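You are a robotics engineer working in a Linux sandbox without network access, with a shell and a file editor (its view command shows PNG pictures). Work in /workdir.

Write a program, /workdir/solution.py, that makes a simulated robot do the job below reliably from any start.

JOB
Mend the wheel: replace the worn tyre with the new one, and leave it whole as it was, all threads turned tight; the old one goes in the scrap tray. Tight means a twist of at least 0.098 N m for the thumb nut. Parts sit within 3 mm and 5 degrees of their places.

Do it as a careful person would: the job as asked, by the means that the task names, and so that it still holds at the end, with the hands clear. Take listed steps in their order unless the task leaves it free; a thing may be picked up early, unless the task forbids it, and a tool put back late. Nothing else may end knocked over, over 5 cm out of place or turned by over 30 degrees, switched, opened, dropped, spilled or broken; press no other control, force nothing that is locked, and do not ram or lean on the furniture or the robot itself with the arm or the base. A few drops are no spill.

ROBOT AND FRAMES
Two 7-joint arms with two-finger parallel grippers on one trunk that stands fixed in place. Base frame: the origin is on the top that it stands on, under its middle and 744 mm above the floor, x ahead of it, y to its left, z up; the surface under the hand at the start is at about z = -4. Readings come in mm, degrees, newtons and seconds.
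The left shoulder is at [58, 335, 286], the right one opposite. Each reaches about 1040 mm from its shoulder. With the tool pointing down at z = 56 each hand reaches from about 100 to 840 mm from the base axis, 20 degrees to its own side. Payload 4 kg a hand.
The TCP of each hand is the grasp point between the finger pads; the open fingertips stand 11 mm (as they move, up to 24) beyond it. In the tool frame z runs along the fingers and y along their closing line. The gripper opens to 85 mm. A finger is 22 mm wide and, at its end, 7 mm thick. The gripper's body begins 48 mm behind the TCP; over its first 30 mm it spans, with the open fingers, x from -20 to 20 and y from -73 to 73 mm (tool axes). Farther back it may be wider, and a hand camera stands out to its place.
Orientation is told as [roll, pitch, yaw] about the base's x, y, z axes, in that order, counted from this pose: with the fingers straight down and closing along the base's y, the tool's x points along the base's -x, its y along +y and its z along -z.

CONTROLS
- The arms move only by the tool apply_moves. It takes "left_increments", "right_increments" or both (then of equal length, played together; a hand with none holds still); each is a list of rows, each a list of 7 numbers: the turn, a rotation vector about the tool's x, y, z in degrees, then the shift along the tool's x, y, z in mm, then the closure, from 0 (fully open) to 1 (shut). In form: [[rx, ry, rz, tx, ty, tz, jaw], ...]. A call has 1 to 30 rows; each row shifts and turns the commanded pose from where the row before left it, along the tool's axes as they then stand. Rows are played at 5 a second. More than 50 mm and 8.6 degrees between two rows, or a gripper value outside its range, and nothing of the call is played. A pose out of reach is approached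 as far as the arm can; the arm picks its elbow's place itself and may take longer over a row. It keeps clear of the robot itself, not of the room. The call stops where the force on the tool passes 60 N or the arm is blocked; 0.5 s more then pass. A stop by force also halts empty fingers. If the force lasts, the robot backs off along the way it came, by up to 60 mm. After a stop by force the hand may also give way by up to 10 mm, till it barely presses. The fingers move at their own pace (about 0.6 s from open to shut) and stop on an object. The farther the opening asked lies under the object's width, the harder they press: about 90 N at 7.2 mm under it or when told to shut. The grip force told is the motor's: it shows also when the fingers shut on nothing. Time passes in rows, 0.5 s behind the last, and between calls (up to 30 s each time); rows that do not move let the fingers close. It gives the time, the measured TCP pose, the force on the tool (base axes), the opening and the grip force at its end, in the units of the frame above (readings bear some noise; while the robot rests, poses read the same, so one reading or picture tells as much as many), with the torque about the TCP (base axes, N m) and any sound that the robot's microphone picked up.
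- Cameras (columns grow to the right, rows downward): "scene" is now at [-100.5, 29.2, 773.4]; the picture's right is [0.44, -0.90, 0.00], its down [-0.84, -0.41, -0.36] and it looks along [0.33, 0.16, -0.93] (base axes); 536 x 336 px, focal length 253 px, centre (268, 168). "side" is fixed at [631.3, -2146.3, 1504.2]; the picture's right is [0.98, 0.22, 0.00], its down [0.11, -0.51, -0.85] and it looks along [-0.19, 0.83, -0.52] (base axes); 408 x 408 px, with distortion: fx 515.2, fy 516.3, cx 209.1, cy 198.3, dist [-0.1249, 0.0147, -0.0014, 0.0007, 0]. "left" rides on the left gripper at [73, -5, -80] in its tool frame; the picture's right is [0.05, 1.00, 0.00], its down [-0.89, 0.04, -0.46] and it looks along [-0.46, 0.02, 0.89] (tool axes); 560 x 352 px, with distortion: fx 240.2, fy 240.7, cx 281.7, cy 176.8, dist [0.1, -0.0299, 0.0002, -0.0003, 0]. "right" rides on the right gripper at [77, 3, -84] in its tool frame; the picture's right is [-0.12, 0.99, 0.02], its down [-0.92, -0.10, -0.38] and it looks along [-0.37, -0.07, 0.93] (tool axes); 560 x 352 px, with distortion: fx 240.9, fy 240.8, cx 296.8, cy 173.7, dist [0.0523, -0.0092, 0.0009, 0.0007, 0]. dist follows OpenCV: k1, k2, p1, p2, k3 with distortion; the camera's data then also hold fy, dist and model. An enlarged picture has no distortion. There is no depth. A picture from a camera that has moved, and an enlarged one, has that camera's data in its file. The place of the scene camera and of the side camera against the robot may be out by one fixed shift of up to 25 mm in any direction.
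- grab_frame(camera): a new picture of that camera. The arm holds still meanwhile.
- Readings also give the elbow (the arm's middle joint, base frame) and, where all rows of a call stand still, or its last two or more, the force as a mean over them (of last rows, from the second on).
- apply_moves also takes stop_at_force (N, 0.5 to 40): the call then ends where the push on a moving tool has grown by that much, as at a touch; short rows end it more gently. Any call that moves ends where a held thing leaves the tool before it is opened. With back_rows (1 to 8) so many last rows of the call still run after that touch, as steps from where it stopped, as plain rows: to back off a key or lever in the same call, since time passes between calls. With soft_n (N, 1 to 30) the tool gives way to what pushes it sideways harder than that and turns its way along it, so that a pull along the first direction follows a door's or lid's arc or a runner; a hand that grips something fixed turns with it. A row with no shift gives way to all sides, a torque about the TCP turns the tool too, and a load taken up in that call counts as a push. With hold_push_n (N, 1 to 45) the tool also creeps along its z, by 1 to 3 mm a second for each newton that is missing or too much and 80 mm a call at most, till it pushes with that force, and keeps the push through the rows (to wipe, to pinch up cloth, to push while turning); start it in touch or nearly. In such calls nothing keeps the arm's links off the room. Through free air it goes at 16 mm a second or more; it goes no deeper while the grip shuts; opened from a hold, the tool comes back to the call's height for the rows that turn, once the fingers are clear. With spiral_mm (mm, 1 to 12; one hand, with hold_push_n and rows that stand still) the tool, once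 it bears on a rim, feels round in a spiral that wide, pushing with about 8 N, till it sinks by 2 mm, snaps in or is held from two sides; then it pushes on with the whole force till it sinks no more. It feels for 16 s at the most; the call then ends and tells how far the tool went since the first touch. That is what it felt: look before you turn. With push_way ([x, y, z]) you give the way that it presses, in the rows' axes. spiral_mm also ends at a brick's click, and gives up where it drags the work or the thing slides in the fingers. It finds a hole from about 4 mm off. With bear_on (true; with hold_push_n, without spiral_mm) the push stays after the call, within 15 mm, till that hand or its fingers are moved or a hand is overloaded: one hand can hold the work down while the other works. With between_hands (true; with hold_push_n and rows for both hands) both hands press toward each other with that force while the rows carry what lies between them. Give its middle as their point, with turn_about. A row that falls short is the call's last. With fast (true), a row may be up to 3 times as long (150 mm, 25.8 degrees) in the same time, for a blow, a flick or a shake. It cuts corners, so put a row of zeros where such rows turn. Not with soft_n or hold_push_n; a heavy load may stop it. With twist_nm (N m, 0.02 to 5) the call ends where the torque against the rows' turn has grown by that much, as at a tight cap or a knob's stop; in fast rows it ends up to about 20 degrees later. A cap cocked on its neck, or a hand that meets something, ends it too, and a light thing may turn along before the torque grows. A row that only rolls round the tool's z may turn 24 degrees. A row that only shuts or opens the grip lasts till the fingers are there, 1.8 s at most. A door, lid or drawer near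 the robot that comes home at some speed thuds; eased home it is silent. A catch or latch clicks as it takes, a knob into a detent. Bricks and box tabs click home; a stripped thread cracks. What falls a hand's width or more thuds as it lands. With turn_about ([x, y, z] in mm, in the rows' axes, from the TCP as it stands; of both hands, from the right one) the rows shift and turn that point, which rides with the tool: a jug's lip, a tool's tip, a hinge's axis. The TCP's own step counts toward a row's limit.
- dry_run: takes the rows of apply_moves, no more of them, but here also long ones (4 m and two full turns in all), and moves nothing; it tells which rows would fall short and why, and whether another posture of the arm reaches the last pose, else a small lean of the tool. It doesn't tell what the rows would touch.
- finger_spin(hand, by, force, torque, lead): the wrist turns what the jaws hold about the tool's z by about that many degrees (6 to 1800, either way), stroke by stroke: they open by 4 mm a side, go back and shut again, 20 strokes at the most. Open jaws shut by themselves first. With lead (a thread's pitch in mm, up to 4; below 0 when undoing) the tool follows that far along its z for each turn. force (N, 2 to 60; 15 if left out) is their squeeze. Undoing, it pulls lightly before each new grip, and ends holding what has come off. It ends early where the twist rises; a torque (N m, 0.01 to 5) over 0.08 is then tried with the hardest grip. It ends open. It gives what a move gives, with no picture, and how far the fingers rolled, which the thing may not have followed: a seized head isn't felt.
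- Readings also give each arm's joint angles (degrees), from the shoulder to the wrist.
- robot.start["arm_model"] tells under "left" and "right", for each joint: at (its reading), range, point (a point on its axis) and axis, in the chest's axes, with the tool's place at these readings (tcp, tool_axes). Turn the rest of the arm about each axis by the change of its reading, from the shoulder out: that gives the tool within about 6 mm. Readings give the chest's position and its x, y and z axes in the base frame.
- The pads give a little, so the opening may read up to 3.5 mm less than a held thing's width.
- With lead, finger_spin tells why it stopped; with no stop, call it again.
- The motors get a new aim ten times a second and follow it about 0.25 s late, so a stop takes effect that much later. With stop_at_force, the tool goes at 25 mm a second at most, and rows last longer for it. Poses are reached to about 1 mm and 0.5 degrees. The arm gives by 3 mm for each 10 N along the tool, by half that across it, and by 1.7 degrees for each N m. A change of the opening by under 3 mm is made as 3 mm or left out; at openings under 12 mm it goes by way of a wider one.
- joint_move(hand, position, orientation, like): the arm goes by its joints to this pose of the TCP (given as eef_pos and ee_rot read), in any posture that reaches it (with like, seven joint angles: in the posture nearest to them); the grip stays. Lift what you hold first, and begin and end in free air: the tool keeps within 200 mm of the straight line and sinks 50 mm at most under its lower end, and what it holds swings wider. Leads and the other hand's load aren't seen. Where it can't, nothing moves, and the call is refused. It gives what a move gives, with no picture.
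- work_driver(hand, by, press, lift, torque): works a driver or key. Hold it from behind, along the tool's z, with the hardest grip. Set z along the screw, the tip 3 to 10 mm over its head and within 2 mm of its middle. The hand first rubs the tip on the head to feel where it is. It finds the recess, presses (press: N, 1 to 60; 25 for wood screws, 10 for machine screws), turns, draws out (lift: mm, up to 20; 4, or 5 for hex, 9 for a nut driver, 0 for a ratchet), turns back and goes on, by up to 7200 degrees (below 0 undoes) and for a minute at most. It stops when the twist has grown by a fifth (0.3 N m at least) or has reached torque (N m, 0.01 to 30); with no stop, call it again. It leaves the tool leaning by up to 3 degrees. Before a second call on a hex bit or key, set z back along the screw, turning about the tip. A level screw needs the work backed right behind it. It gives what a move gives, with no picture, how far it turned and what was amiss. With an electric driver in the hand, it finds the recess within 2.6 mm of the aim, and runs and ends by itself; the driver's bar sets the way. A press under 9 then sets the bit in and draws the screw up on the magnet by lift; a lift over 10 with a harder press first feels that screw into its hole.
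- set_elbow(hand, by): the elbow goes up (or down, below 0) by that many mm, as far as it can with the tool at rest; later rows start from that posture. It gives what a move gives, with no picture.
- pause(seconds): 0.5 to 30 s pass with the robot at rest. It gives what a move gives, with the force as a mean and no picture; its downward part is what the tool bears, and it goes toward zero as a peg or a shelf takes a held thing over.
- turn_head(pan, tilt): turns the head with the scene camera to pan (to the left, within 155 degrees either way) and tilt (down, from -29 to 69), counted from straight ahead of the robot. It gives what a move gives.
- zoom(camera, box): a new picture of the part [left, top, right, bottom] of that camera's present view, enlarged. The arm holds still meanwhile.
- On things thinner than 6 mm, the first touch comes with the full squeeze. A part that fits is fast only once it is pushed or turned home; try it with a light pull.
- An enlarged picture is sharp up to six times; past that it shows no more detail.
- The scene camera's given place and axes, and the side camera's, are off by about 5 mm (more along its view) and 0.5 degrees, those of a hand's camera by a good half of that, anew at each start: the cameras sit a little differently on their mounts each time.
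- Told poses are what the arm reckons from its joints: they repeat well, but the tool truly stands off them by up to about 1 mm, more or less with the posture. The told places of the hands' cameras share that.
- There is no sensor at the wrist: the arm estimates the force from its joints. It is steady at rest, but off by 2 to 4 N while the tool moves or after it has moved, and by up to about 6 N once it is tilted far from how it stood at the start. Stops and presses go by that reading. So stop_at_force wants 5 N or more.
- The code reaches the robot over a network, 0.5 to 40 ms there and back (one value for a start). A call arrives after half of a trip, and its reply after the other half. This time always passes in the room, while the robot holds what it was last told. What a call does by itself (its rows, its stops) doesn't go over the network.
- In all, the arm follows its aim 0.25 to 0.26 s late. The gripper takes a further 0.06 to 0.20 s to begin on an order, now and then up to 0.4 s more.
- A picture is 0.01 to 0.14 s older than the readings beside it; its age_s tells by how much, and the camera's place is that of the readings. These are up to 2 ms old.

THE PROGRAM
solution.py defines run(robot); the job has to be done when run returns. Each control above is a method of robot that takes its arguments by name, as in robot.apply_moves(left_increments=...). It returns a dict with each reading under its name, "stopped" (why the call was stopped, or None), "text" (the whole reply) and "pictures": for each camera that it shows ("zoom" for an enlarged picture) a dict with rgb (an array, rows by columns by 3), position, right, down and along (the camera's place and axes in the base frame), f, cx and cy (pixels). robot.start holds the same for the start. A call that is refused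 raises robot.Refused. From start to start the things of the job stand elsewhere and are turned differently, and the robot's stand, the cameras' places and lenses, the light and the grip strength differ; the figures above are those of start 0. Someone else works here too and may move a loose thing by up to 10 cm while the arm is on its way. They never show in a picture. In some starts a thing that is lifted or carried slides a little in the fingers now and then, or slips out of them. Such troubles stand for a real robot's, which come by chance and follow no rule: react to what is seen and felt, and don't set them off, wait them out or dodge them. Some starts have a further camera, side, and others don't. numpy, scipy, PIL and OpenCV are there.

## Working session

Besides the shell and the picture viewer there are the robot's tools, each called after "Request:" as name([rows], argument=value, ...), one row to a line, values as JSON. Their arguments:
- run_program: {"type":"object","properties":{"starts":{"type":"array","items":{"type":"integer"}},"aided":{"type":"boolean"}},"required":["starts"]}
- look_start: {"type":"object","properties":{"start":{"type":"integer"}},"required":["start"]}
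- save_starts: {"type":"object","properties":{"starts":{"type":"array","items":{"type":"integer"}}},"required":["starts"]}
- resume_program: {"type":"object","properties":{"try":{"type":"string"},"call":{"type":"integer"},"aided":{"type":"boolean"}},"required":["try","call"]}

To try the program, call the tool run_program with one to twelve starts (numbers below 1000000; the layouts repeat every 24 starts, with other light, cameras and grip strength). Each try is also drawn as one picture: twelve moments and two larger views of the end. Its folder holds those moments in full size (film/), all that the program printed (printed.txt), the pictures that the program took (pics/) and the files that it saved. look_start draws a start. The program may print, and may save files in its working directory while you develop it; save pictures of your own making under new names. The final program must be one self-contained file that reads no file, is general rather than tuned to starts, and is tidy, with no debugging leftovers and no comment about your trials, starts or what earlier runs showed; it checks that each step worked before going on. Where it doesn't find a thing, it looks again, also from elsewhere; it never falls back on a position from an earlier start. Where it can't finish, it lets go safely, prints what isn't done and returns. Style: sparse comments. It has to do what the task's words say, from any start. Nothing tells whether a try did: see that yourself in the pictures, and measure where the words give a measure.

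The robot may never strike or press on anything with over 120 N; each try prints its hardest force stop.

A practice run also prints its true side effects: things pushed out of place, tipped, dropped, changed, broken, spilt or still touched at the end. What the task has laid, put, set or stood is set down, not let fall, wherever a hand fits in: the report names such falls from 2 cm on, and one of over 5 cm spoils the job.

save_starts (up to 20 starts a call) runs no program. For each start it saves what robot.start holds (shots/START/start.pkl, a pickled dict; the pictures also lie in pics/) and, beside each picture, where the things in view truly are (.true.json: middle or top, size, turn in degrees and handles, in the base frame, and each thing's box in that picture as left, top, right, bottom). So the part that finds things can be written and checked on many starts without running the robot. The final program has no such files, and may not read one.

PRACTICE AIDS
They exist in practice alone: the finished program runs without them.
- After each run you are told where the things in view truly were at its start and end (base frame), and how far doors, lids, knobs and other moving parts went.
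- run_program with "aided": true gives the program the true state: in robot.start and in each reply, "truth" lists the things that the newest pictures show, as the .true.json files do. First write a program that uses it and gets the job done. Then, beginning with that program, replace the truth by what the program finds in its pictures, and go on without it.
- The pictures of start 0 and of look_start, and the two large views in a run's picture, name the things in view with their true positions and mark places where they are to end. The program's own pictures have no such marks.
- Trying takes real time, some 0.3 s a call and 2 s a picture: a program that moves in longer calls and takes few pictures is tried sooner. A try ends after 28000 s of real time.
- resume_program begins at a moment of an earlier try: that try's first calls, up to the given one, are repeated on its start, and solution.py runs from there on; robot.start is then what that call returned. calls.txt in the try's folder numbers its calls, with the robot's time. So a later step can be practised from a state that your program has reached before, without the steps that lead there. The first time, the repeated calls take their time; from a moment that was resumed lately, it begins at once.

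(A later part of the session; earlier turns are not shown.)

View /workdir/m.png

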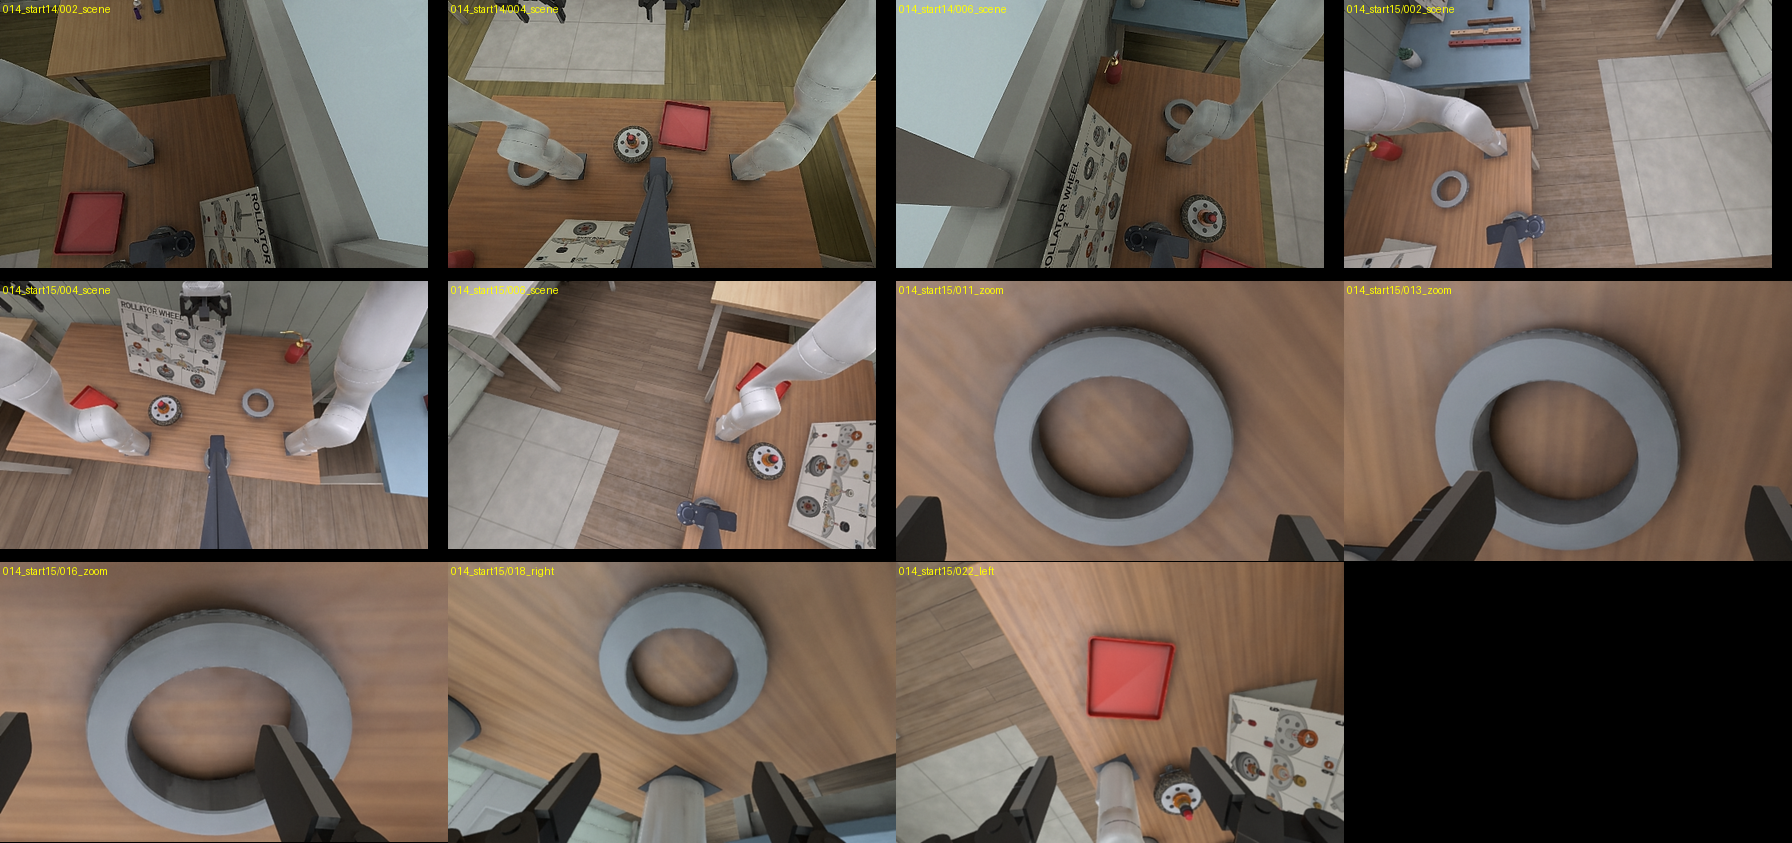

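```bash
cd /workdir && ls && cat build.sh && cat src/10_base.py src/15_dev.py src/20_view.py
```

```text
build.sh
cal2.npy
dev
devlib.py
geo.py
geo2.py
geo3.py
kin.py
lg.sh
m.png
mont.py
ov.py
ov0.png
ov1.png
pics
runs
shots
solution.py
src
start0
t1.py
#!/bin/bash
# ./build.sh [extra.py]  -> dev build ; ./build.sh final -> stripped build
cd /workdir
if [ "$1" = final ]; then cat src/*.py | grep -v '# dev$' > solution.py; else cat src/*.py $1 > solution.py; fi
python3 -c "import ast;ast.parse(open('solution.py').read())"
"""Replaces the worn tyre of a rollator wheel.

The cap, nut, spacer and outer rim (with its bush and reflector) are laid on the bench, the
tyres are swapped, and the parts go back on in reverse order. Units: mm, degrees, newtons.
"""
import cv2
import numpy as np
from scipy import ndimage, sparse
from scipy.optimize import least_squares
from scipy.sparse.csgraph import dijkstra
from scipy.spatial.transform import Rotation

UP = np.array([0.0, 0.0, 1.0])
TOOL_DOWN = np.diag([-1.0, 1.0, -1.0])


class Stuck(Exception):
    """A step that can't be carried out."""


class Lost(Stuck):
    """The held thing has left the fingers."""


def turn(vector):
    return Rotation.from_rotvec(vector, degrees=True).as_matrix()


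def turn_between(a, b):
    return Rotation.from_matrix(a.T @ b).as_rotvec(degrees=True)


def pointing_down(yaw, lean=0.0):
    """Tool axes for a yaw about the vertical and a lean about the closing line."""
    return turn(np.multiply.outer(yaw, UP)) @ TOOL_DOWN @ turn([0, lean, 0])


def yaw_of(axes):
    return np.degrees(np.arctan2(-axes[0, 1], axes[1, 1]))


def wrap(angle):
    return (angle + 180) % 360 - 180


def heading(angle):
    a = np.radians(angle)
    return np.stack([np.cos(a), np.sin(a), np.zeros_like(a)], -1)


def bearing(vector):
    return np.degrees(np.arctan2(vector[..., 1], vector[..., 0]))


def length(vector):
    return np.sqrt(np.sum(np.square(vector), -1))


def at_height(point, z):
    return np.array([point[0], point[1], z], float)


def fingertip(opening):
    """How far the fingertips stand beyond the TCP."""
    return np.sqrt(57.15 ** 2 - (opening / 2 - 5.5) ** 2) - 32.8
import pickle, time, sys  # dev
_logf = None  # dev
_t0 = time.time()  # dev
def log(*a):  # dev
    global _logf  # dev
    if _logf is None: _logf = open("log.txt", "w")  # dev
    with np.printoptions(precision=1, suppress=True, linewidth=200):  # dev
        print(*[round(float(x), 2) if isinstance(x, (float, np.floating)) else x for x in a], file=_logf, flush=True)  # dev
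def log_reply(arm):  # dev
    r = arm.reply  # dev
    extra = [l for l in r["text"].split("\n") if not l.startswith(("left_", "right_", "chest", "head", "t:")) and "joints allow" not in l]  # dev
    who = "<".join(sys._getframe(k).f_code.co_name for k in (3, 4, 5) if _depth() > k)  # dev
    log("   .", _calls[0], arm.side[0], r["t"], who, arm.tcp, round(yaw_of(arm.axes)), "F", arm.force, "op", arm.opening, arm.squeeze, "q", arm.joints.round().astype(int), *[e.replace("the force on the tool changed by as much as was asked; the commanded pose now lies on the row's line, as far along as the tool got", "TOUCH") for e in extra])  # dev
def _depth():  # dev
    f, n = sys._getframe(1), 0  # dev
    while f: f, n = f.f_back, n + 1  # dev
    return n  # dev
_calls = [0]  # dev
_truth = {}  # dev
class Spy:  # dev
    def __init__(self, robot): self._r = robot; self.start = robot.start; self.Refused = robot.Refused; self.note(robot.start)  # dev
    def note(self, r):  # dev
        if r.get("pictures"): _truth.update({t["name"]: dict(t, call=_calls[0]) for t in r.get("truth") or [] if "centre" in t})  # dev
    def __getattr__(self, n):  # dev
        def f(**k):  # dev
            _calls[0] += 1  # dev
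            r = getattr(self._r, n)(**k); self.note(r)  # dev
            return r  # dev
        return f  # dev
def dump(name, **k):  # dev
    for v in list(k.values()) + list(k.get("views", [])):  # dev
        if isinstance(v, View): v.blurred = {}  # dev
    def pack(v):  # dev
        if isinstance(v, View): return ("View", dict(v.__dict__, rgb=cv2.imencode(".png", v.rgb.astype(np.uint8))[1], open=cv2.imencode(".png", v.open)[1]))  # dev
        if isinstance(v, Pose): return ("Pose", v.__dict__)  # dev
        if isinstance(v, list): return [pack(x) for x in v]  # dev
        return v  # dev
    with open(f"d{_calls[0]:04d}_{name.replace(' ', '_')}.pkl", "wb") as f: pickle.dump({a: pack(b) for a, b in k.items()}, f)  # dev


class View:
    """A picture with its camera; a hand's picture also knows where the fingers are."""

    def __init__(self, picture):
        self.rgb = np.asarray(picture["rgb"], np.float32)
        self.eye = np.array(picture["position"], float)
        self.axes = np.column_stack([picture[k] for k in ("right", "down", "along")])
        self.focal = np.array([picture["f"], picture.get("fy", picture["f"])])
        self.middle = np.array([picture["cx"], picture["cy"]]) - 0.5
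        self.dist = picture.get("dist")
        self.size = np.array(self.rgb.shape[1::-1])
        self.open = np.ones(self.rgb.shape[:2], np.uint8)
        self.tcp = self.tool = None
        self.blurred = {}

    def project(self, points):
        local = (points - self.eye) @ self.axes
        flat = local[..., :2] / np.maximum(local[..., 2:], 1e-3)
        if self.dist is not None:
            k1, k2, p1, p2, k3 = self.dist
            x, y = np.clip(flat[..., 0], -2, 2), np.clip(flat[..., 1], -2, 2)
            r2 = np.minimum(x * x + y * y, 2.2)
            skew = np.stack([2 * p1 * x * y + p2 * (r2 + 2 * x * x),
                             p1 * (r2 + 2 * y * y) + 2 * p2 * x * y], -1)
            flat = flat * (1 + r2 * (k1 + r2 * (k2 + r2 * k3)))[..., None] + skew
        return np.clip(flat * self.focal + self.middle, -9000, 9000)

    def shows(self, pixels):
        return self.sample(pixels, self.open.astype(np.float32), cv2.BORDER_CONSTANT) > 0.99

    def sample(self, pixels, image=None, border=cv2.BORDER_REPLICATE):
        image = self.rgb if image is None else image
        flat = np.asarray(pixels, np.float32).reshape(-1, 2)
        padded = np.resize(flat, (len(flat) // 512 + 1, 512, 2))
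        values = cv2.remap(image, padded, None, cv2.INTER_LINEAR, borderMode=border)
        return values.reshape(-1, *image.shape[2:])[:len(flat)].reshape(pixels.shape[:-1] + image.shape[2:])

    def tones(self, blur):
        if blur not in self.blurred:
            self.blurred[blur] = np.log(cv2.GaussianBlur(self.rgb, (0, 0), blur) + 60)
        return self.blurred[blur]

    def hide(self, corners):
        """Marks the outline of a convex body as blocked."""
        corners = corners[(corners - self.eye) @ self.axes[:, 2] > 10]
        if len(corners) > 2:
            cv2.fillConvexPoly(self.open, cv2.convexHull(self.project(corners).astype(np.int32)), 0)

    def pixel_size(self, point):
        return max((point - self.eye) @ self.axes[:, 2], 1.0) / self.focal[0]
```

```bash
cd /workdir && cat src/30_shapes.py src/40_bodies.py
```

```text
# Per kind: edge circles (radius, height) and solids (inner radius, outer radius, foot, top).
PROFILES = {
    "cap": ([(10, 0), (10, 11.7), (7, 14.8)], [(0, 10, 0, 11.7), (0, 7, 11.7, 14.8)]),
    "nut": ([(17.1, 0.8), (16.2, 11), (4.7, 11)], [(4.7, 17, 0, 10.2), (4.7, 16.2, 10.2, 11)]),
    "spacer": ([(13, 0), (13, 8), (4.7, 8)], [(4.7, 13, 0, 8)]),
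    "rim": ([(56.7, 15), (17.7, 39), (4.6, 39)], [(0, 56.7, 0, 15), (0, 26, 15, 27), (4.6, 17.7, 27, 39)]),
    "tyre": ([(70.6, 25.8), (50.8, 25.8), (75.6, 5), (50.8, 0)], [(50.8, 75.6, 5, 21), (50.8, 70.6, 0, 25.8)]),
    "hub": ([(48.2, 10.7), (3.1, 82)], [(0, 48.2, 0, 10.7), (0, 3.1, 10.7, 82)]),
    "wheel": ([(56.7, 30), (10, 86.2), (7, 89.3)],
              [(0, 56.7, 0, 30), (0, 26.5, 30, 42), (0, 18.5, 42, 76), (0, 10, 76, 86.2), (0, 7, 86.2, 89.3)]),
}
# Heights over the face of the inner rim that bears the tyre.
SEATS = {"tyre": 0.0, "rim": 15.0, "spacer": 54.0, "nut": 62.7, "cap": 74.4}
BENCH, THREAD_START, AXLE_TIP = -33.7, 70.8, 82.0
TRAY_HALF, TRAY_HEIGHT = 99.3, 25.0


class Shape:
    """The edges and the bulk of a thing, about the middle of its foot."""

    def __init__(self, kind, scale, dots=None):
        self.kind, self.scale = kind, scale
        points, tangents = [], []
        if kind == "tray":
            self.solids = np.zeros((0, 4))
            self.radius, self.height = TRAY_HALF * scale * 1.36, TRAY_HEIGHT * scale
            for side in np.arange(4) * 90.0:
                along = heading(side + 90)
                for offset in np.linspace(-80, 80, 24):
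                    points.append([heading(side) * TRAY_HALF + along * offset + UP * (TRAY_HEIGHT - 1)])
                    tangents.append([along])
        else:
            rings, solids = PROFILES[kind]
            self.solids = np.array(solids, float) * scale
            self.radius, self.height = self.solids[:, 1].max(), self.solids[:, 3].max()
            circles = [(UP * z, r, int(20 + 10 * np.sqrt(r))) for r, z in rings]
            if dots is not None:
                circles += [(heading(dots + 60.0 * k) * 38.96 + UP * rings[0][1], 7.47, 20) for k in range(6)]
            for centre, r, count in circles:
                angles = np.arange(count) * 360.0 / count
                points.append(centre + r * heading(angles))
                tangents.append(heading(angles + 90))
        self.points, self.tangents = np.vstack(points) * scale, np.vstack(tangents)

    def unshadowed(self, eye):
        """Which edge points an eye (in the thing's frame) sees past the thing itself."""
        rays = eye - self.points
        rays /= length(rays)[:, None]
        steps = np.geomspace(0.5, 2.5 * max(self.radius, self.height), 40)
        spots = self.points[:, None] + rays[:, None] * steps[:, None]
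        r, z = length(spots[..., :2]), spots[..., 2]
        blocked = np.zeros(len(rays), bool)
        for inner, outer, foot, top in self.solids:
            blocked |= ((r > inner + 0.2) & (r < outer - 0.2) & (z > foot) & (z < top - 0.1)).any(1)
        return ~blocked


class Pose:
    """Where a thing is; support is the share of its visible edges that a picture bears out."""

    def __init__(self, at, axes=None, support=0.0):
        self.at = np.array(at, float)
        self.axes = np.eye(3) if axes is None else axes
        self.support = support

    def moved(self, step):
        return Pose(self.at + step[:3], turn(step[3:]) @ self.axes)

    def place(self, points):
        return points @ self.axes.T + self.at

    def within(self, at, axes):
        return Pose(axes.T @ (self.at - at), axes.T @ self.axes, self.support)

    def carried_by(self, at, axes):
        return Pose(at + axes @ self.at, axes @ self.axes, self.support)

    def tilt(self):
        return np.degrees(np.arccos(np.clip(self.axes[2, 2], -1, 1)))


def outline(view, shape, pose):
    """The visible edge points (thing's frame), with their pixels and normals."""
    seen = shape.unshadowed(pose.axes.T @ (view.eye - pose.at))
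    pixels = view.project(pose.place(shape.points))
    along = view.project(pose.place(shape.points + 0.1 * shape.tangents)) - pixels
    normals = along[:, ::-1] * [1, -1] / (length(along)[:, None] + 1e-9)
    keep = seen & view.shows(pixels)
    return shape.points[keep], pixels[keep], normals[keep], seen.sum()


def nearest_edges(view, pixels, normals, reach):
    """Offsets along the normals to the best nearby edge, and whether there is one."""
    offsets = np.arange(-reach - 1, reach + 1.1, 0.5)
    tones = view.sample(pixels[:, None] + offsets[:, None] * normals[:, None], view.tones(0.9))
    slope = length(tones[:, 2:] - tones[:, :-2])
    peak = (slope[:, 1:-1] >= slope[:, :-2]) & (slope[:, 1:-1] >= slope[:, 2:])
    merit = peak * np.sqrt(slope[:, 1:-1]) * np.exp(-0.5 * (offsets[2:-2] / reach) ** 2)
    rows, k = np.arange(len(pixels)), merit.argmax(1) + 1
    a, b, c = slope[rows, k - 1], slope[rows, k], slope[rows, k + 1]
    found = peak[rows, k - 1] & (b > 0.022)
    return offsets[k + 1] + 0.25 * np.clip((a - c) / (a - 2 * b + c - 1e-9), -1, 1), found


def refine(view, shape, pose, freedom, reaches=(5, 3, 2, 1.5)):
    """Fits the pose to the picture's edges; the rows of freedom are the likely ways to be off."""
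    state = np.zeros(len(freedom))
    for reach in reaches:
        points, pixels, normals, _ = outline(view, shape, pose.moved(state @ freedom))
        if len(points) < 12:
            return Pose(pose.at, pose.axes)
        offsets, found = nearest_edges(view, pixels, normals, reach)
        slopes = np.column_stack([
            np.sum((view.project(pose.moved(state @ freedom + 0.01 * row).place(points)) - pixels) * normals, 1)
            for row in freedom]) / 0.01
        step = np.zeros(len(freedom))
        for spread in (reach, reach / 2, reach / 3, reach / 4):
            weights = found / (1 + ((offsets - slopes @ step) / spread) ** 2) ** 2
            step = np.linalg.solve(slopes.T @ (slopes * weights[:, None]) + 2 * np.eye(len(step)),
                                   slopes.T @ (weights * offsets) - 2 * state)
        state = state + step
    pose = pose.moved(state @ freedom)
    points, pixels, normals, total = outline(view, shape, pose)
    if len(points) >= 12:
        offsets, found = nearest_edges(view, pixels, normals, 3)
        pose.support = np.sum(found & (abs(offsets) < 1.0)) / max(len(points), 0.45 * total)
    return pose


def fit(view, shape, pose, freedom, tries=1500):
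    """Searches the poses that freedom allows, and refines the most promising ones."""
    points, pixels, normals, _ = outline(view, shape, pose)
    if len(points) < 12:
        return Pose(pose.at, pose.axes)
    steps = np.random.default_rng(0).normal(size=(tries, len(freedom))) @ freedom
    steps *= np.linspace(0, 1, tries)[:, None] ** 0.5
    spots = np.einsum("nij,kj->nki", turn(steps[:, 3:]), points @ pose.axes.T) + pose.at + steps[:, None, :3]
    pixels, tones = view.project(spots), view.tones(1.5)

    def change(way):
        return length(view.sample(pixels + 2 * way, tones) - view.sample(pixels - 2 * way, tones))

    merit = np.tanh(np.maximum(change(normals) - 1.5 * change(normals[:, ::-1] * [1, -1]), 0) / 0.15).mean(1)
    starts = steps[[0, *np.argsort(-merit)[:5]]]
    return max((refine(view, shape, pose.moved(step), freedom) for step in starts), key=lambda p: p.support)


def freedoms(x, y, z, about_x=0.0, about_y=0.0, about_z=0.0, axes=np.eye(3)):
    rows = np.diag([x, y, z, about_x, about_y, about_z]).astype(float) @ np.kron(np.eye(2), axes.T)
    return rows[length(rows) > 0]


def dot_phase(view, pose, shape):
    """The bearing of the rim's six dots."""
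    angles = np.arange(0.0, 360, 2)
    face = PROFILES[shape.kind][0][0][1]
    pixels = view.project(pose.place((38.96 * heading(angles) + UP * face) * shape.scale))
    facing = abs(wrap(angles - bearing(pose.axes.T @ (view.eye - pose.at)))) < 120
    keep = view.shows(pixels) & facing
    light = view.sample(pixels)[:, 1]
    return np.degrees(np.angle(np.sum((keep * (np.median(light) - light)) * np.exp(6j * np.radians(angles))))) / 6


BALL = np.array([(x, y, z) for x in (-1, 0, 1) for y in (-1, 0, 1) for z in (-1, 0, 1) if x or y or z], float)
BALL /= length(BALL)[:, None] * 0.95


class Capsule:
    def __init__(self, a, b, radius):
        self.a, self.b, self.radius = np.array(a, float), np.array(b, float), radius
        self.corners = np.vstack([self.a + radius * BALL, self.b + radius * BALL])

    def distance(self, points):
        along, offset = self.b - self.a, points - self.a
        share = np.clip(offset @ along / (along @ along + 1e-9), 0, 1)
        return length(offset - share[..., None] * along) - self.radius


class Drum:
    """An upright cylinder from the bench up."""

    def __init__(self, at, radius, top):
        self.at, self.radius, self.top = np.array(at[:2], float), radius, top
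        ring = radius * heading(np.arange(0.0, 360, 20))
        self.corners = np.vstack([ring + at_height(at, 0), ring + at_height(at, top)])

    def distance(self, points):
        out, over = length(points[..., :2] - self.at) - self.radius, points[..., 2] - self.top
        return np.where((out > 0) & (over > 0), np.hypot(out, over), np.maximum(out, over))


class Block:
    """A convex body, given by its corners and the outward normals of its faces."""

    def __init__(self, corners, normals):
        self.corners, self.normals = np.array(corners, float), np.array(normals, float)
        self.offsets = (self.corners @ self.normals.T).max(0)

    def distance(self, points):
        return (points @ self.normals.T - self.offsets).max(-1)


SHOULDERS = {"left": np.array([60.0, 330, 286]), "right": np.array([60.0, -330, 286])}
UPPER_ARM, FOREARM, WRIST = 420.8, 314.3, 309.5
MAST = [Drum((0, 0), 68, 16), Drum((0, 0), 60, 72), Drum((0, 0), 46, 135),
        Capsule((62, 0, 143), (-85, 0, 143), 33), Capsule((-75, 0, 135), (-85, 0, 135), 44),
        Capsule((0, 0, 160), (-160, 0, 690), 25)]
HEAD = Capsule((-160, 0, 720), (-140, 0, 800), 70)
COLUMNS = [body for s in SHOULDERS.values()
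           for body in (Drum(s, 68, 10), Drum(s, 52, 290), Capsule(s, s, 64),
                        Capsule(at_height(s, 20) - (25, 0, 0), at_height(s, 90) - (25, 0, 0), 42))]


def posture(side, tcp, axes):
    """The elbow-up posture for tool poses: joint angles, elbow, wrist and the room left to the limits."""
    shoulder = SHOULDERS[side]
    wrist = tcp - WRIST * axes[..., 2]
    offset = wrist - shoulder
    span = length(offset)
    d = np.clip(span, 120, UPPER_ARM + FOREARM - 0.1)
    bend = np.arccos((d * d - UPPER_ARM ** 2 - FOREARM ** 2) / (2 * UPPER_ARM * FOREARM))
    lift = np.arccos(offset[..., 2] / span) - np.arccos((UPPER_ARM ** 2 + d * d - FOREARM ** 2) / (2 * UPPER_ARM * d))
    swing = bearing(offset)
    out, across = heading(swing), heading(swing + 90)
    elbow = shoulder + UPPER_ARM * (np.sin(lift)[..., None] * out + np.cos(lift)[..., None] * UP)
    forward = np.sin(lift + bend)[..., None] * out + np.cos(lift + bend)[..., None] * UP
    hand = np.stack([np.cross(across, forward), across, forward], -2) @ (axes * [-1, -1, 1])
    twist = np.degrees(np.arctan2(hand[..., 1, 2], hand[..., 0, 2]))
    flex = np.degrees(np.arccos(np.clip(hand[..., 2, 2], -1, 1)))
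    roll = np.degrees(np.arctan2(hand[..., 2, 1], -hand[..., 2, 0]))
    sign = 1 if side == "left" else -1
    joints = np.stack([-sign * swing, np.degrees(lift), 0 * swing, np.degrees(bend),
                       sign * twist, flex, sign * roll], -1)
    room = np.min([span - 243, 732 - span, length(offset[..., :2]) - 150, 2 * (160 - abs(swing)),
                   2 * (168 - abs(roll)), 2 * (116 - flex), 75 - abs(twist)], 0)
    return joints, elbow, wrist, room


def hand_balls(opening, camera):
    """Spheres (x, y, z, radius) in the tool frame that cover the hand and its camera."""
    tip, half = fingertip(opening), opening / 2
    balls = [(0, 0, -88, 40), (0, 0, -135, 44), (0, 0, -185, 44), (0, 0, -245, 44), (0, 0, -305, 52), (48, 0, -120, 24)]
    for sign in (1, -1):
        balls += [(0, sign * (half + 5), tip - 12, 12), (0, sign * (half + 12), tip - 38, 17),
                  (0, sign * (0.5 * half + 32), -45, 21), (0, sign * 50, -75, 23), (50, sign * 22, -165, 28),
                  (camera[0] + 5, camera[1] + sign * 12, camera[2] - 11, 21),
                  (camera[0] + 5, camera[1] + sign * 34, camera[2] - 11, 21)]
    return np.array(balls, float)


def load_balls(shape, grasp):
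    """Spheres in the tool frame that cover a held thing."""
    r = min(shape.radius, 14.0)
    ring = (shape.radius - r) * heading(np.arange(0.0, 360, 20 if shape.radius > 30 else 360)) + UP * r
    return np.column_stack([grasp.place(ring), np.full(len(ring), r)])


class Space:
    """Tells where an arm, with its hand and load, has room, and finds level ways through it."""

    STEP, TURN = 25.0, 15.0

    def __init__(self, side, balls, bodies, limb_bodies):
        self.side, self.balls, self.bodies, self.limb_bodies = side, balls, bodies, limb_bodies

    def room(self, tcp, axes):
        tcp = np.atleast_2d(tcp)
        axes = np.broadcast_to(axes, (max(len(tcp), axes.size // 9), 3, 3))
        tcp = np.broadcast_to(tcp, (len(axes), 3))
        _, elbow, wrist, room = posture(self.side, tcp, axes)
        live = room > -40
        elbow, wrist = elbow[live, None], wrist[live, None]
        centres = tcp[live, None] + self.balls[:, :3] @ axes[live].transpose(0, 2, 1)
        limbs = np.concatenate([elbow + (SHOULDERS[self.side] - elbow) * np.linspace(0, 0.6, 5)[:, None],
                                elbow + (wrist - elbow) * np.linspace(0.2, 0.8, 4)[:, None]], 1)
        gaps = [(body.distance(centres) - self.balls[:, 3]).min(1) for body in self.bodies]
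        gaps += [body.distance(limbs).min(1) - 50 for body in self.limb_bodies]
        room[live] = np.min([room[live]] + gaps, 0)
        return room

    def level_room(self, states, z, lean):
        """Room at states (x, y, yaw) of one height and lean."""
        states = np.atleast_2d(states)
        return self.room(np.column_stack([states[:, :2], np.full(len(states), z)]), pointing_down(states[:, 2], lean))

    def line_room(self, a, b, z, lean):
        count = int(max(length(b[:2] - a[:2]) / 10, abs(b[2] - a[2]) / 5)) + 2
        return self.level_room(np.linspace(a, b, count), z, lean).min()

    def way(self, start, goal, z, lean, least=4.0, ample=22.0):
        """States from start to goal with the least room on the way, or None."""
        goal = np.array([goal[0], goal[1], start[2] + wrap(goal[2] - start[2])])
        ends = self.level_room([start, goal], z, lean).min()
        least, ample = min(least, ends - 3), min(ample, ends - 2)
        direct = self.line_room(start, goal, z, lean)
        if direct >= ample:
            return [goal], direct
        states = self.search(start, goal, z, lean, least)
        if states is None:
            return ([goal], direct) if direct >= least else None
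        rooms = self.level_room(states, z, lean)
        path, worst, i = [], ends, 0
        while i < len(states) - 1:
            for j in range(len(states) - 1, i, -1):
                room = self.line_room(states[i], states[j], z, lean)
                if room >= min(30, rooms[i:j + 1].min() - 2):
                    break
            path.append(states[j])
            worst, i = min(worst, room), j
        return (path, worst) if worst >= least - 4 else None

    def search(self, start, goal, z, lean, least):
        steps = np.array([self.STEP, self.STEP, self.TURN])
        origin = np.array([*(SHOULDERS[self.side][:2] - (500, 800)), 0])
        index = np.arange(53 * 65 * 24).reshape(53, 65, 24)
        states = np.vstack([origin + np.indices(index.shape).reshape(3, -1).T * steps, start, goal])
        rooms = self.level_room(states, z, lean)
        free, toll = rooms >= least, 1 + (40 / (np.clip(rooms - least, 0, 60) + 5)) ** 2
        links = []
        for move in list(np.ndindex(3, 3, 3))[14:]:
            move = np.array(move) - 1
            links.append((index.ravel(), np.roll(index, move, (0, 1, 2)).ravel()))
        for end in (index.size, index.size + 1):
            links.append((np.full(index.size, end), index.ravel()))
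        a, b = np.concatenate(links, 1)
        a, b = a[free[a] & free[b]], b[free[a] & free[b]]
        gap = states[a] - states[b]
        gap = np.hypot(length(gap[:, :2]) / self.STEP, wrap(gap[:, 2]) / self.TURN)
        a, b, gap = a[gap < 1.9], b[gap < 1.9], gap[gap < 1.9]
        graph = sparse.csr_matrix(((gap + 0.01) * (toll[a] + toll[b]), (a, b)), shape=(len(states),) * 2)
        cost, before = dijkstra(graph, directed=False, indices=index.size + 1, return_predecessors=True)
        if not np.isfinite(cost[index.size]):
            return None
        chain = [index.size]
        while chain[-1] != index.size + 1:
            chain.append(before[chain[-1]])
        states = states[chain]
        states[:, 2] = np.unwrap(states[:, 2], period=360)
        return states
```

```bash
cd /workdir && cat src/50_arm.py devlib.py ov.py mont.py lg.sh; ls runs dev
```

```text
class Arm:
    """One arm with its gripper and hand camera."""

    def __init__(self, robot, side):
        self.robot, self.side = robot, side
        self.model = robot.start["arm_model"][side]
        self.chest = np.array(robot.start["chest position"])
        self.read(robot.start)
        self.aim, self.aim_axes, self.width = self.tcp, self.axes, min(self.opening, 85.0)
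        camera = View(robot.start["pictures"][side])
        self.mount = Pose(camera.eye, camera.axes).within(self.tcp, self.axes)
        self.mount_error = np.zeros(6)
        self.load = self.grasp = None

    def read(self, reply):
        self.reply = reply
        self.tcp = np.array(reply[self.side + "_eef_pos"])
        self.axes = Rotation.from_euler("xyz", reply[self.side + "_ee_rot"], degrees=True).as_matrix() @ TOOL_DOWN
        self.force = np.array(reply[self.side + "_contact_force"])
        self.opening = reply[self.side + "_opening"]
        self.squeeze = reply[self.side + "_gripper_force"]
        self.joints = np.array(reply[self.side + "_joint angles"])
        self.stopped = reply["stopped"]
        log_reply(self)  # dev

    def call(self, control, **arguments):
        """Runs a control that moves the tool by itself."""
        self.read(getattr(self.robot, control)(hand=self.side, **arguments))
        self.aim, self.aim_axes = self.tcp, self.axes

    def lean(self):
        return np.degrees(np.arcsin(np.clip(self.aim_axes[2, 0], -1, 1)))

    def joint_points(self):
        axes, shift, points = np.eye(3), np.zeros(3), []
        for point, axis, change in zip(self.model["point"], self.model["axis"], self.joints - self.model["at"]):
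            points.append(axes @ point + shift + self.chest)
            joint = turn(np.array(axis) * change)
            axes, shift = axes @ joint, shift + axes @ (point - joint @ point)
        return points

    def limbs(self):
        points = self.joint_points()
        return [Capsule(points[1], points[3], 56), Capsule(points[3], points[5], 52)]

    def bodies(self):
        camera = self.tcp + self.axes @ (self.mount.at + (5, 0, -11))
        sideways = self.axes[:, 1]
        return self.limbs() + [
            Capsule(self.tcp - WRIST * self.axes[:, 2], self.tcp - 70 * self.axes[:, 2], 56),
            Capsule(self.tcp - 25 * self.axes[:, 2] - 35 * sideways, self.tcp - 25 * self.axes[:, 2] + 35 * sideways, 48),
            Capsule(camera - 30 * sideways, camera + 30 * sideways, 32)]

    def balls(self):
        balls = hand_balls(self.opening, self.mount.at)
        return balls if self.load is None else np.vstack([balls, load_balls(self.load, self.grasp)])

    def rows_to(self, tcp, axes, step):
        spin, shift = turn_between(self.aim_axes, axes), tcp - self.aim
        count = int(max(1, np.ceil(length(shift) / step), np.ceil(length(spin) / 8)))
        return [[*(spin / count).tolist(), *((self.aim_axes @ turn(spin * k / count)).T @ shift / count).tolist(),
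                 1 - self.width / 85] for k in range(count)]

    def play(self, rows, **options):
        """Plays rows and follows the commanded pose; tells whether they all ran."""
        for first in range(0, len(rows), 30):
            part = rows[first:first + 30]
            self.read(self.robot.apply_moves(**{self.side + "_increments": part}, **options))
            begin = self.aim
            for row in part:
                self.aim, self.aim_axes = self.aim + self.aim_axes @ row[3:6], self.aim_axes @ turn(row[:3])
            if self.stopped and "on the row's line" in self.stopped:
                way = self.aim - begin
                self.aim = begin + way * ((self.tcp - begin) @ way) / (way @ way + 1e-9)
                if length(turn_between(self.aim_axes, self.axes)) > 1.5:
                    self.aim_axes = self.axes
                return False
            if self.stopped or "out of reach" in self.reply["text"] or "hold_push_n" in options:
                self.aim, self.aim_axes = self.tcp, self.axes
                return False
        return True

    def reaches(self, tcp, axes):
        rows = self.rows_to(tcp, axes, 45)[:30]
        text = self.robot.dry_run(**{self.side + "_increments": rows})["text"]
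        if "fall short" in text: log("dry run:", text)  # dev
        return "fall short" not in text

    def move(self, tcp, axes=None, step=40.0, touch=None):
        """A straight move; with touch, it ends at that force. Tells whether it ran to its end."""
        options = {} if touch is None else {"stop_at_force": touch}
        done = self.play(self.rows_to(tcp, self.aim_axes if axes is None else axes, step), **options)
        self.check_load()
        if done and length(self.force) < 7 and length(self.tcp - self.aim) < 4:
            self.aim = self.aim + 0.25 * (self.tcp - self.aim)
            self.aim_axes = self.aim_axes @ turn(0.25 * turn_between(self.aim_axes, self.axes))
        return done

    def settle(self, tcp, axes=None, within=0.45):
        """Moves, then trims until the measured pose is close to the one asked."""
        self.move(tcp, axes, step=15)
        for _ in range(4):
            error = tcp - self.tcp
            if length(error[:2]) < within and abs(error[2]) < 0.7 or length(error) > 5:
                break
            self.play(self.rows_to(self.aim + 0.8 * error, self.aim_axes, 10))
        self.check_load()

    def rise(self, by, step=25.0):
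        return self.move(self.aim + by * UP, step=step)

    def jaws(self, width):
        self.width = float(np.clip(width, 0, 85))
        for _ in range(3):
            before = self.opening
            self.play([[0, 0, 0, 0, 0, 0, 1 - self.width / 85]])
            if abs(self.opening - self.width) < 3.2 or self.squeeze > 8 or abs(self.opening - before) < 0.3:
                break

    def holds(self, width):
        return self.squeeze > 8 and -4.5 < self.opening - width < 3

    def release(self, width):
        self.load = self.grasp = None
        self.jaws(width)

    def check_load(self):
        if self.load is not None and self.squeeze < 4 and self.opening < self.width + 1.5:
            kind, self.load, self.grasp = self.load.kind, None, None
            raise Lost(f"the {kind} slipped out of the fingers")

    def repose(self):
        """Brings the elbow back up over the same tool pose."""
        joints, elbow, _, room = posture(self.side, self.tcp, self.axes)
        if room < 0 or length(elbow - self.joint_points()[3]) < 45 and abs(joints[6] - self.joints[6]) < 60:
            return
        angles = Rotation.from_matrix(self.axes @ TOOL_DOWN).as_euler("xyz", degrees=True)
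        try:
            self.call("joint_move", position=self.tcp.tolist(), orientation=angles.tolist(), like=joints.tolist())
        except self.robot.Refused as refusal:
            log("joint_move refused", refusal)  # dev
            pass

    def camera(self, tcp, axes):
        return Pose(self.mount.at + self.mount_error[:3], turn(self.mount_error[3:]) @ self.mount.axes).carried_by(tcp, axes)

    def remount(self, view):
        camera = self.camera(view.tcp, view.tool)
        view.eye, view.axes = camera.at, camera.axes

    def foresee(self, tcp, axes):
        """The hand camera as it would stand at a tool pose, without a new picture."""
        view = View(self.robot.start["pictures"][self.side])
        view.tcp, view.tool = tcp, axes
        self.remount(view)
        return view

    def hide_fingers(self, view):
        tip, half = fingertip(self.opening), self.opening / 2
        pad = [(half - 0.5, tip + 0.5), (half + 9, tip + 0.5), (half + 15, tip - 6), (half - 0.5, tip - 38), (half + 22, tip - 38)]
        links = [(half, tip - 38), (half + 32, tip - 38), (5, -72), (78, -72)]
        for sign in (1, -1):
            for depth, section in ((11.5, pad), (21, links)):
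                corners = np.array([(x, sign * y, z) for x in (-depth, depth) for y, z in section])
                view.hide(corners @ view.tool.T + view.tcp)

    def look(self, around=None):
        """A picture from the hand; enlarged to the given points, if any."""
        picture = None
        if around is not None:
            picture = enlarge(self.robot, self.side, self.foresee(self.tcp, self.axes), around)
        view = View(picture or self.robot.grab_frame(camera=self.side)["pictures"][self.side])
        view.tool = view.axes @ self.mount.axes.T
        view.tcp = view.eye - view.tool @ self.mount.at
        self.remount(view)
        self.hide_fingers(view)
        return view


def enlarge(robot, camera, view, points):
    """An enlarged picture that holds the points, or None where that gains nothing."""
    pixels = view.project(points)
    low, high = np.maximum(pixels.min(0), 0), np.minimum(pixels.max(0), view.size)
    if (high - low).min() < 20 or ((high - low) / view.size).max() > 0.85:
        return None
    return robot.zoom(camera=camera, box=[int(v) for v in (*low, *high)])["pictures"]["zoom"]
import glob,json,os,sys,pickle
import numpy as np
from PIL import Image
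np.set_printoptions(precision=2,suppress=True,linewidth=170)
for _f in sorted(glob.glob('/workdir/src/*.py')):
    exec(compile(open(_f).read(),_f,'exec'))
from mont import mont
def load(f):
    p=json.load(open(f[:-3]+'json'));p['rgb']=np.array(Image.open(f).convert('RGB'));return p
def pics(run,pat='*'):
    return sorted(glob.glob(f'/workdir/runs/{run:03d}_*/pics/{pat}.png'),key=lambda f:(int(os.path.basename(f).split('_')[0]),f))
def draw(v,pts,k=2,col=(0,255,0),im=None):
    if im is None: im=cv2.resize(v.rgb.astype(np.uint8),None,fx=k,fy=k,interpolation=cv2.INTER_CUBIC)
    for u in v.project(pts).reshape(-1,2):
        x,y=np.round((u+.5)*k-.5).astype(int)
        if 0<=x<im.shape[1] and 0<=y<im.shape[0]: im[y,x]=col
    return im
import json,pickle,glob,numpy as np,os
def things(s):
    th={}
    for f in glob.glob(f'shots/{s}/pics/*.true.json'):
        for t in json.load(open(f))['things']:
            if 'centre' in t: th[t['name']]=t
    return th
if __name__=='__main__':
  for s in [0,24,48,72,1,25,49,3,27,51,4,28,5,29,14,38,62,23,47,71]:
    th=things(s);d=pickle.load(open(f'shots/{s}/start.pkl','rb'))
    print(s,*[(n[:7],*[int(v) for v in th[n]['centre'][:2]],int(th[n]['size'][0]),int(th[n]['yaw'])) for n in ['outer rim','new tyre','scrap tray','wheel leaflet','oil can'] if n in th],np.int32(d['left_eef_pos']))
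import sys
from PIL import Image, ImageDraw
def mont(files,out,cols=3,scale=1.0,label=True):
    ims=[Image.open(f).convert('RGB') if isinstance(f,str) else f for f in files]
    ims=[i.resize((int(i.width*scale),int(i.height*scale)),Image.LANCZOS) for i in ims]
    w=max(i.width for i in ims);h=max(i.height for i in ims)
    rows=(len(ims)+cols-1)//cols
    im=Image.new('RGB',(w*min(cols,len(ims)),h*rows))
    for k,i in enumerate(ims):
        im.paste(i,(w*(k%cols),h*(k//cols)))
        if label and isinstance(files[k],str):
            ImageDraw.Draw(im).text((w*(k%cols)+3,h*(k//cols)+3),files[k].replace('runs/','').replace('/pics','').replace('.png',''),fill=(255,255,0))
    im.save(out)
if __name__=='__main__':
    mont(sys.argv[4:],sys.argv[1],int(sys.argv[2]),float(sys.argv[3]))
#!/bin/bash
d=$(ls -d runs/* | tail -1); sed -e "s/right joints allow a turn about the tool.s z of//; s/left joints allow a turn about the tool.s z of//" -e 's/ q \[[^]]*\]//; s/": \[[^]]*\]"//; s/.size.: \[[^]]*\], //; s/the force on the tool changed by as much.*got/FORCE/' $d/log.txt | cut -c1-${1:-500}
dev:
e1.py
e2.py
e3.py
e4.py
e5.py
e6.py
e7.py
e8.py
e9.py
x0.py

runs:
003_start4
004_start2
005_start2
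006_start2
007_start2
008_start2
009_start2
010_start2
011_start2
013_start1
014_start14
014_start15
014_start5
014_start7
```

```bash
cd /workdir && python3 mont.py m.png 2 1.4 start0/pics/000_scene.png start0/pics/000_right.png start0/pics/000_left.png start0/pics/000_side.png; cat shots/2/pics/*scene*.true.json | head -c 3500; cat geo2.py | head -80; cat dev/e9.py
```

```text
{"time_s": 0.0, "things": [{"name": "new tyre", "centre": [259.0, 380.0, 7.0], "size": [151.0, 151.0, 26.0], "yaw": -27.0, "tilt": 0, "foot_top_z": [-5.0, 20.0], "box": [185, 100, 231, 141]}, {"name": "outer rim", "centre": [155.0, 135.0, 59.0], "size": [113.0, 113.0, 31.0], "yaw": -96.0, "tilt": 0, "foot_top_z": [43.0, 74.0], "box": [245, 149, 284, 185]}, {"name": "reflector ring", "centre": [155.0, 135.0, 64.0], "size": [52.0, 52.0, 12.0], "yaw": -96.0, "tilt": 0, "foot_top_z": [58.0, 70.0], "box": [255, 159, 273, 175]}, {"name": "flanged bush", "centre": [155.0, 135.0, 74.0], "size": [36.0, 36.0, 16.0], "yaw": -96.0, "tilt": 0, "foot_top_z": [66.0, 82.0], "box": [258, 164, 270, 170]}, {"name": "thumb nut", "centre": [155.0, 135.0, 96.0], "size": [34.0, 34.0, 11.0], "yaw": -96.0, "tilt": 0, "foot_top_z": [91.0, 102.0], "box": [258, 155, 270, 168]}, {"name": "axle cap", "centre": [155.0, 135.0, 110.0], "size": [20.0, 20.0, 15.0], "yaw": -96.0, "tilt": 0, "foot_top_z": [102.0, 117.0], "box": [260, 155, 268, 164]}, {"name": "worn tyre", "centre": [155.0, 135.0, 41.0], "size": [151.0, 151.0, 26.0], "yaw": -96.0, "tilt": 0, "foot_top_z": [28.0, 54.0], "box": [239, 145, 290, 194]}, {"name": "scrap tray", "top": [235.0, -122.0, -1.0], "size": [189.0, 189.0], "yaw": -139.0}, {"name": "wheel leaflet", "centre": [506.0, 16.0, 130.0], "size": [430.0, 197.0, 272.0], "yaw": -92.0, "tilt": 0, "foot_top_z":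 [-5.0, 266.0], "box": [266, 0, 447, 143]}, {"name": "scrap tray", "centre": [235.0, -122.0, 7.0], "size": [199.0, 199.0, 25.0], "yaw": -139.0, "tilt": 0, "foot_top_z": [-5.0, 19.0], "box": [310, 141, 397, 220]}]}from geo import *
X=np.load('cal2.npy')
def refit(f,show=True):
    v=mk(f,X);x=X.copy()
    for reach in (6,3,2):
        u,n,ok=meas(v,*model(x),reach)
        def res(y):
            x[6:9]=y[:3];x[10]=y[3];return np.sum((v.project(model(x)[0])-u)*n,1)[ok]
        r=least_squares(res,np.r_[x[6:9],x[10]],loss='cauchy',f_scale=reach/6);res(r.x)
    if show:print(f[14:],x[6:9]-X[6:9],np.median(abs(r.fun)).round(2),v.tcp,yaw_of(v.tool).round())
    return v,x[6:9].copy()
if __name__=='__main__':
    for f in pics(4,'0[01][017]_[rz]*')[1:]+pics(4,'015*')+pics(4,'034*')+pics(5,'004*')+pics(5,'010*')+pics(5,'03[38]*')+pics(7,'06[03]*')+pics(7,'074*')+pics(7,'090*'): refit(f)
def run(robot):
    robot=Spy(robot)
    for pan in (-100,0,100):
        robot.turn_head(pan=pan,tilt=69);robot.grab_frame(camera='scene')
    pickle.dump({k:v for k,v in robot.start.items()},open('start.pkl','wb'))
    a=Arm(robot,'right');c=np.array(_truth['new tyre']['centre'])
    if length(c[:2]-SHOULDERS['right'][:2])<260:
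        a.move(np.array([300,-100,330.]));a.move(np.array([300,-100,330.]),pointing_down(-140.));a.repose()
        for dz,yaw in ((150,-140.),(90,-90.),(60,-190.)):
            a.move(c+[40,30,dz],pointing_down(yaw));a.look(c+90*BALL*[1,1,.2])
        a.move(c+[0,0,100],pointing_down(-140.,-20));a.look()
        a.repose()
        l=Arm(robot,'left');l.move(np.array([350,400,380.]));l.move(np.array([200,620,350.]),pointing_down(-115.));l.repose();l.look()
```

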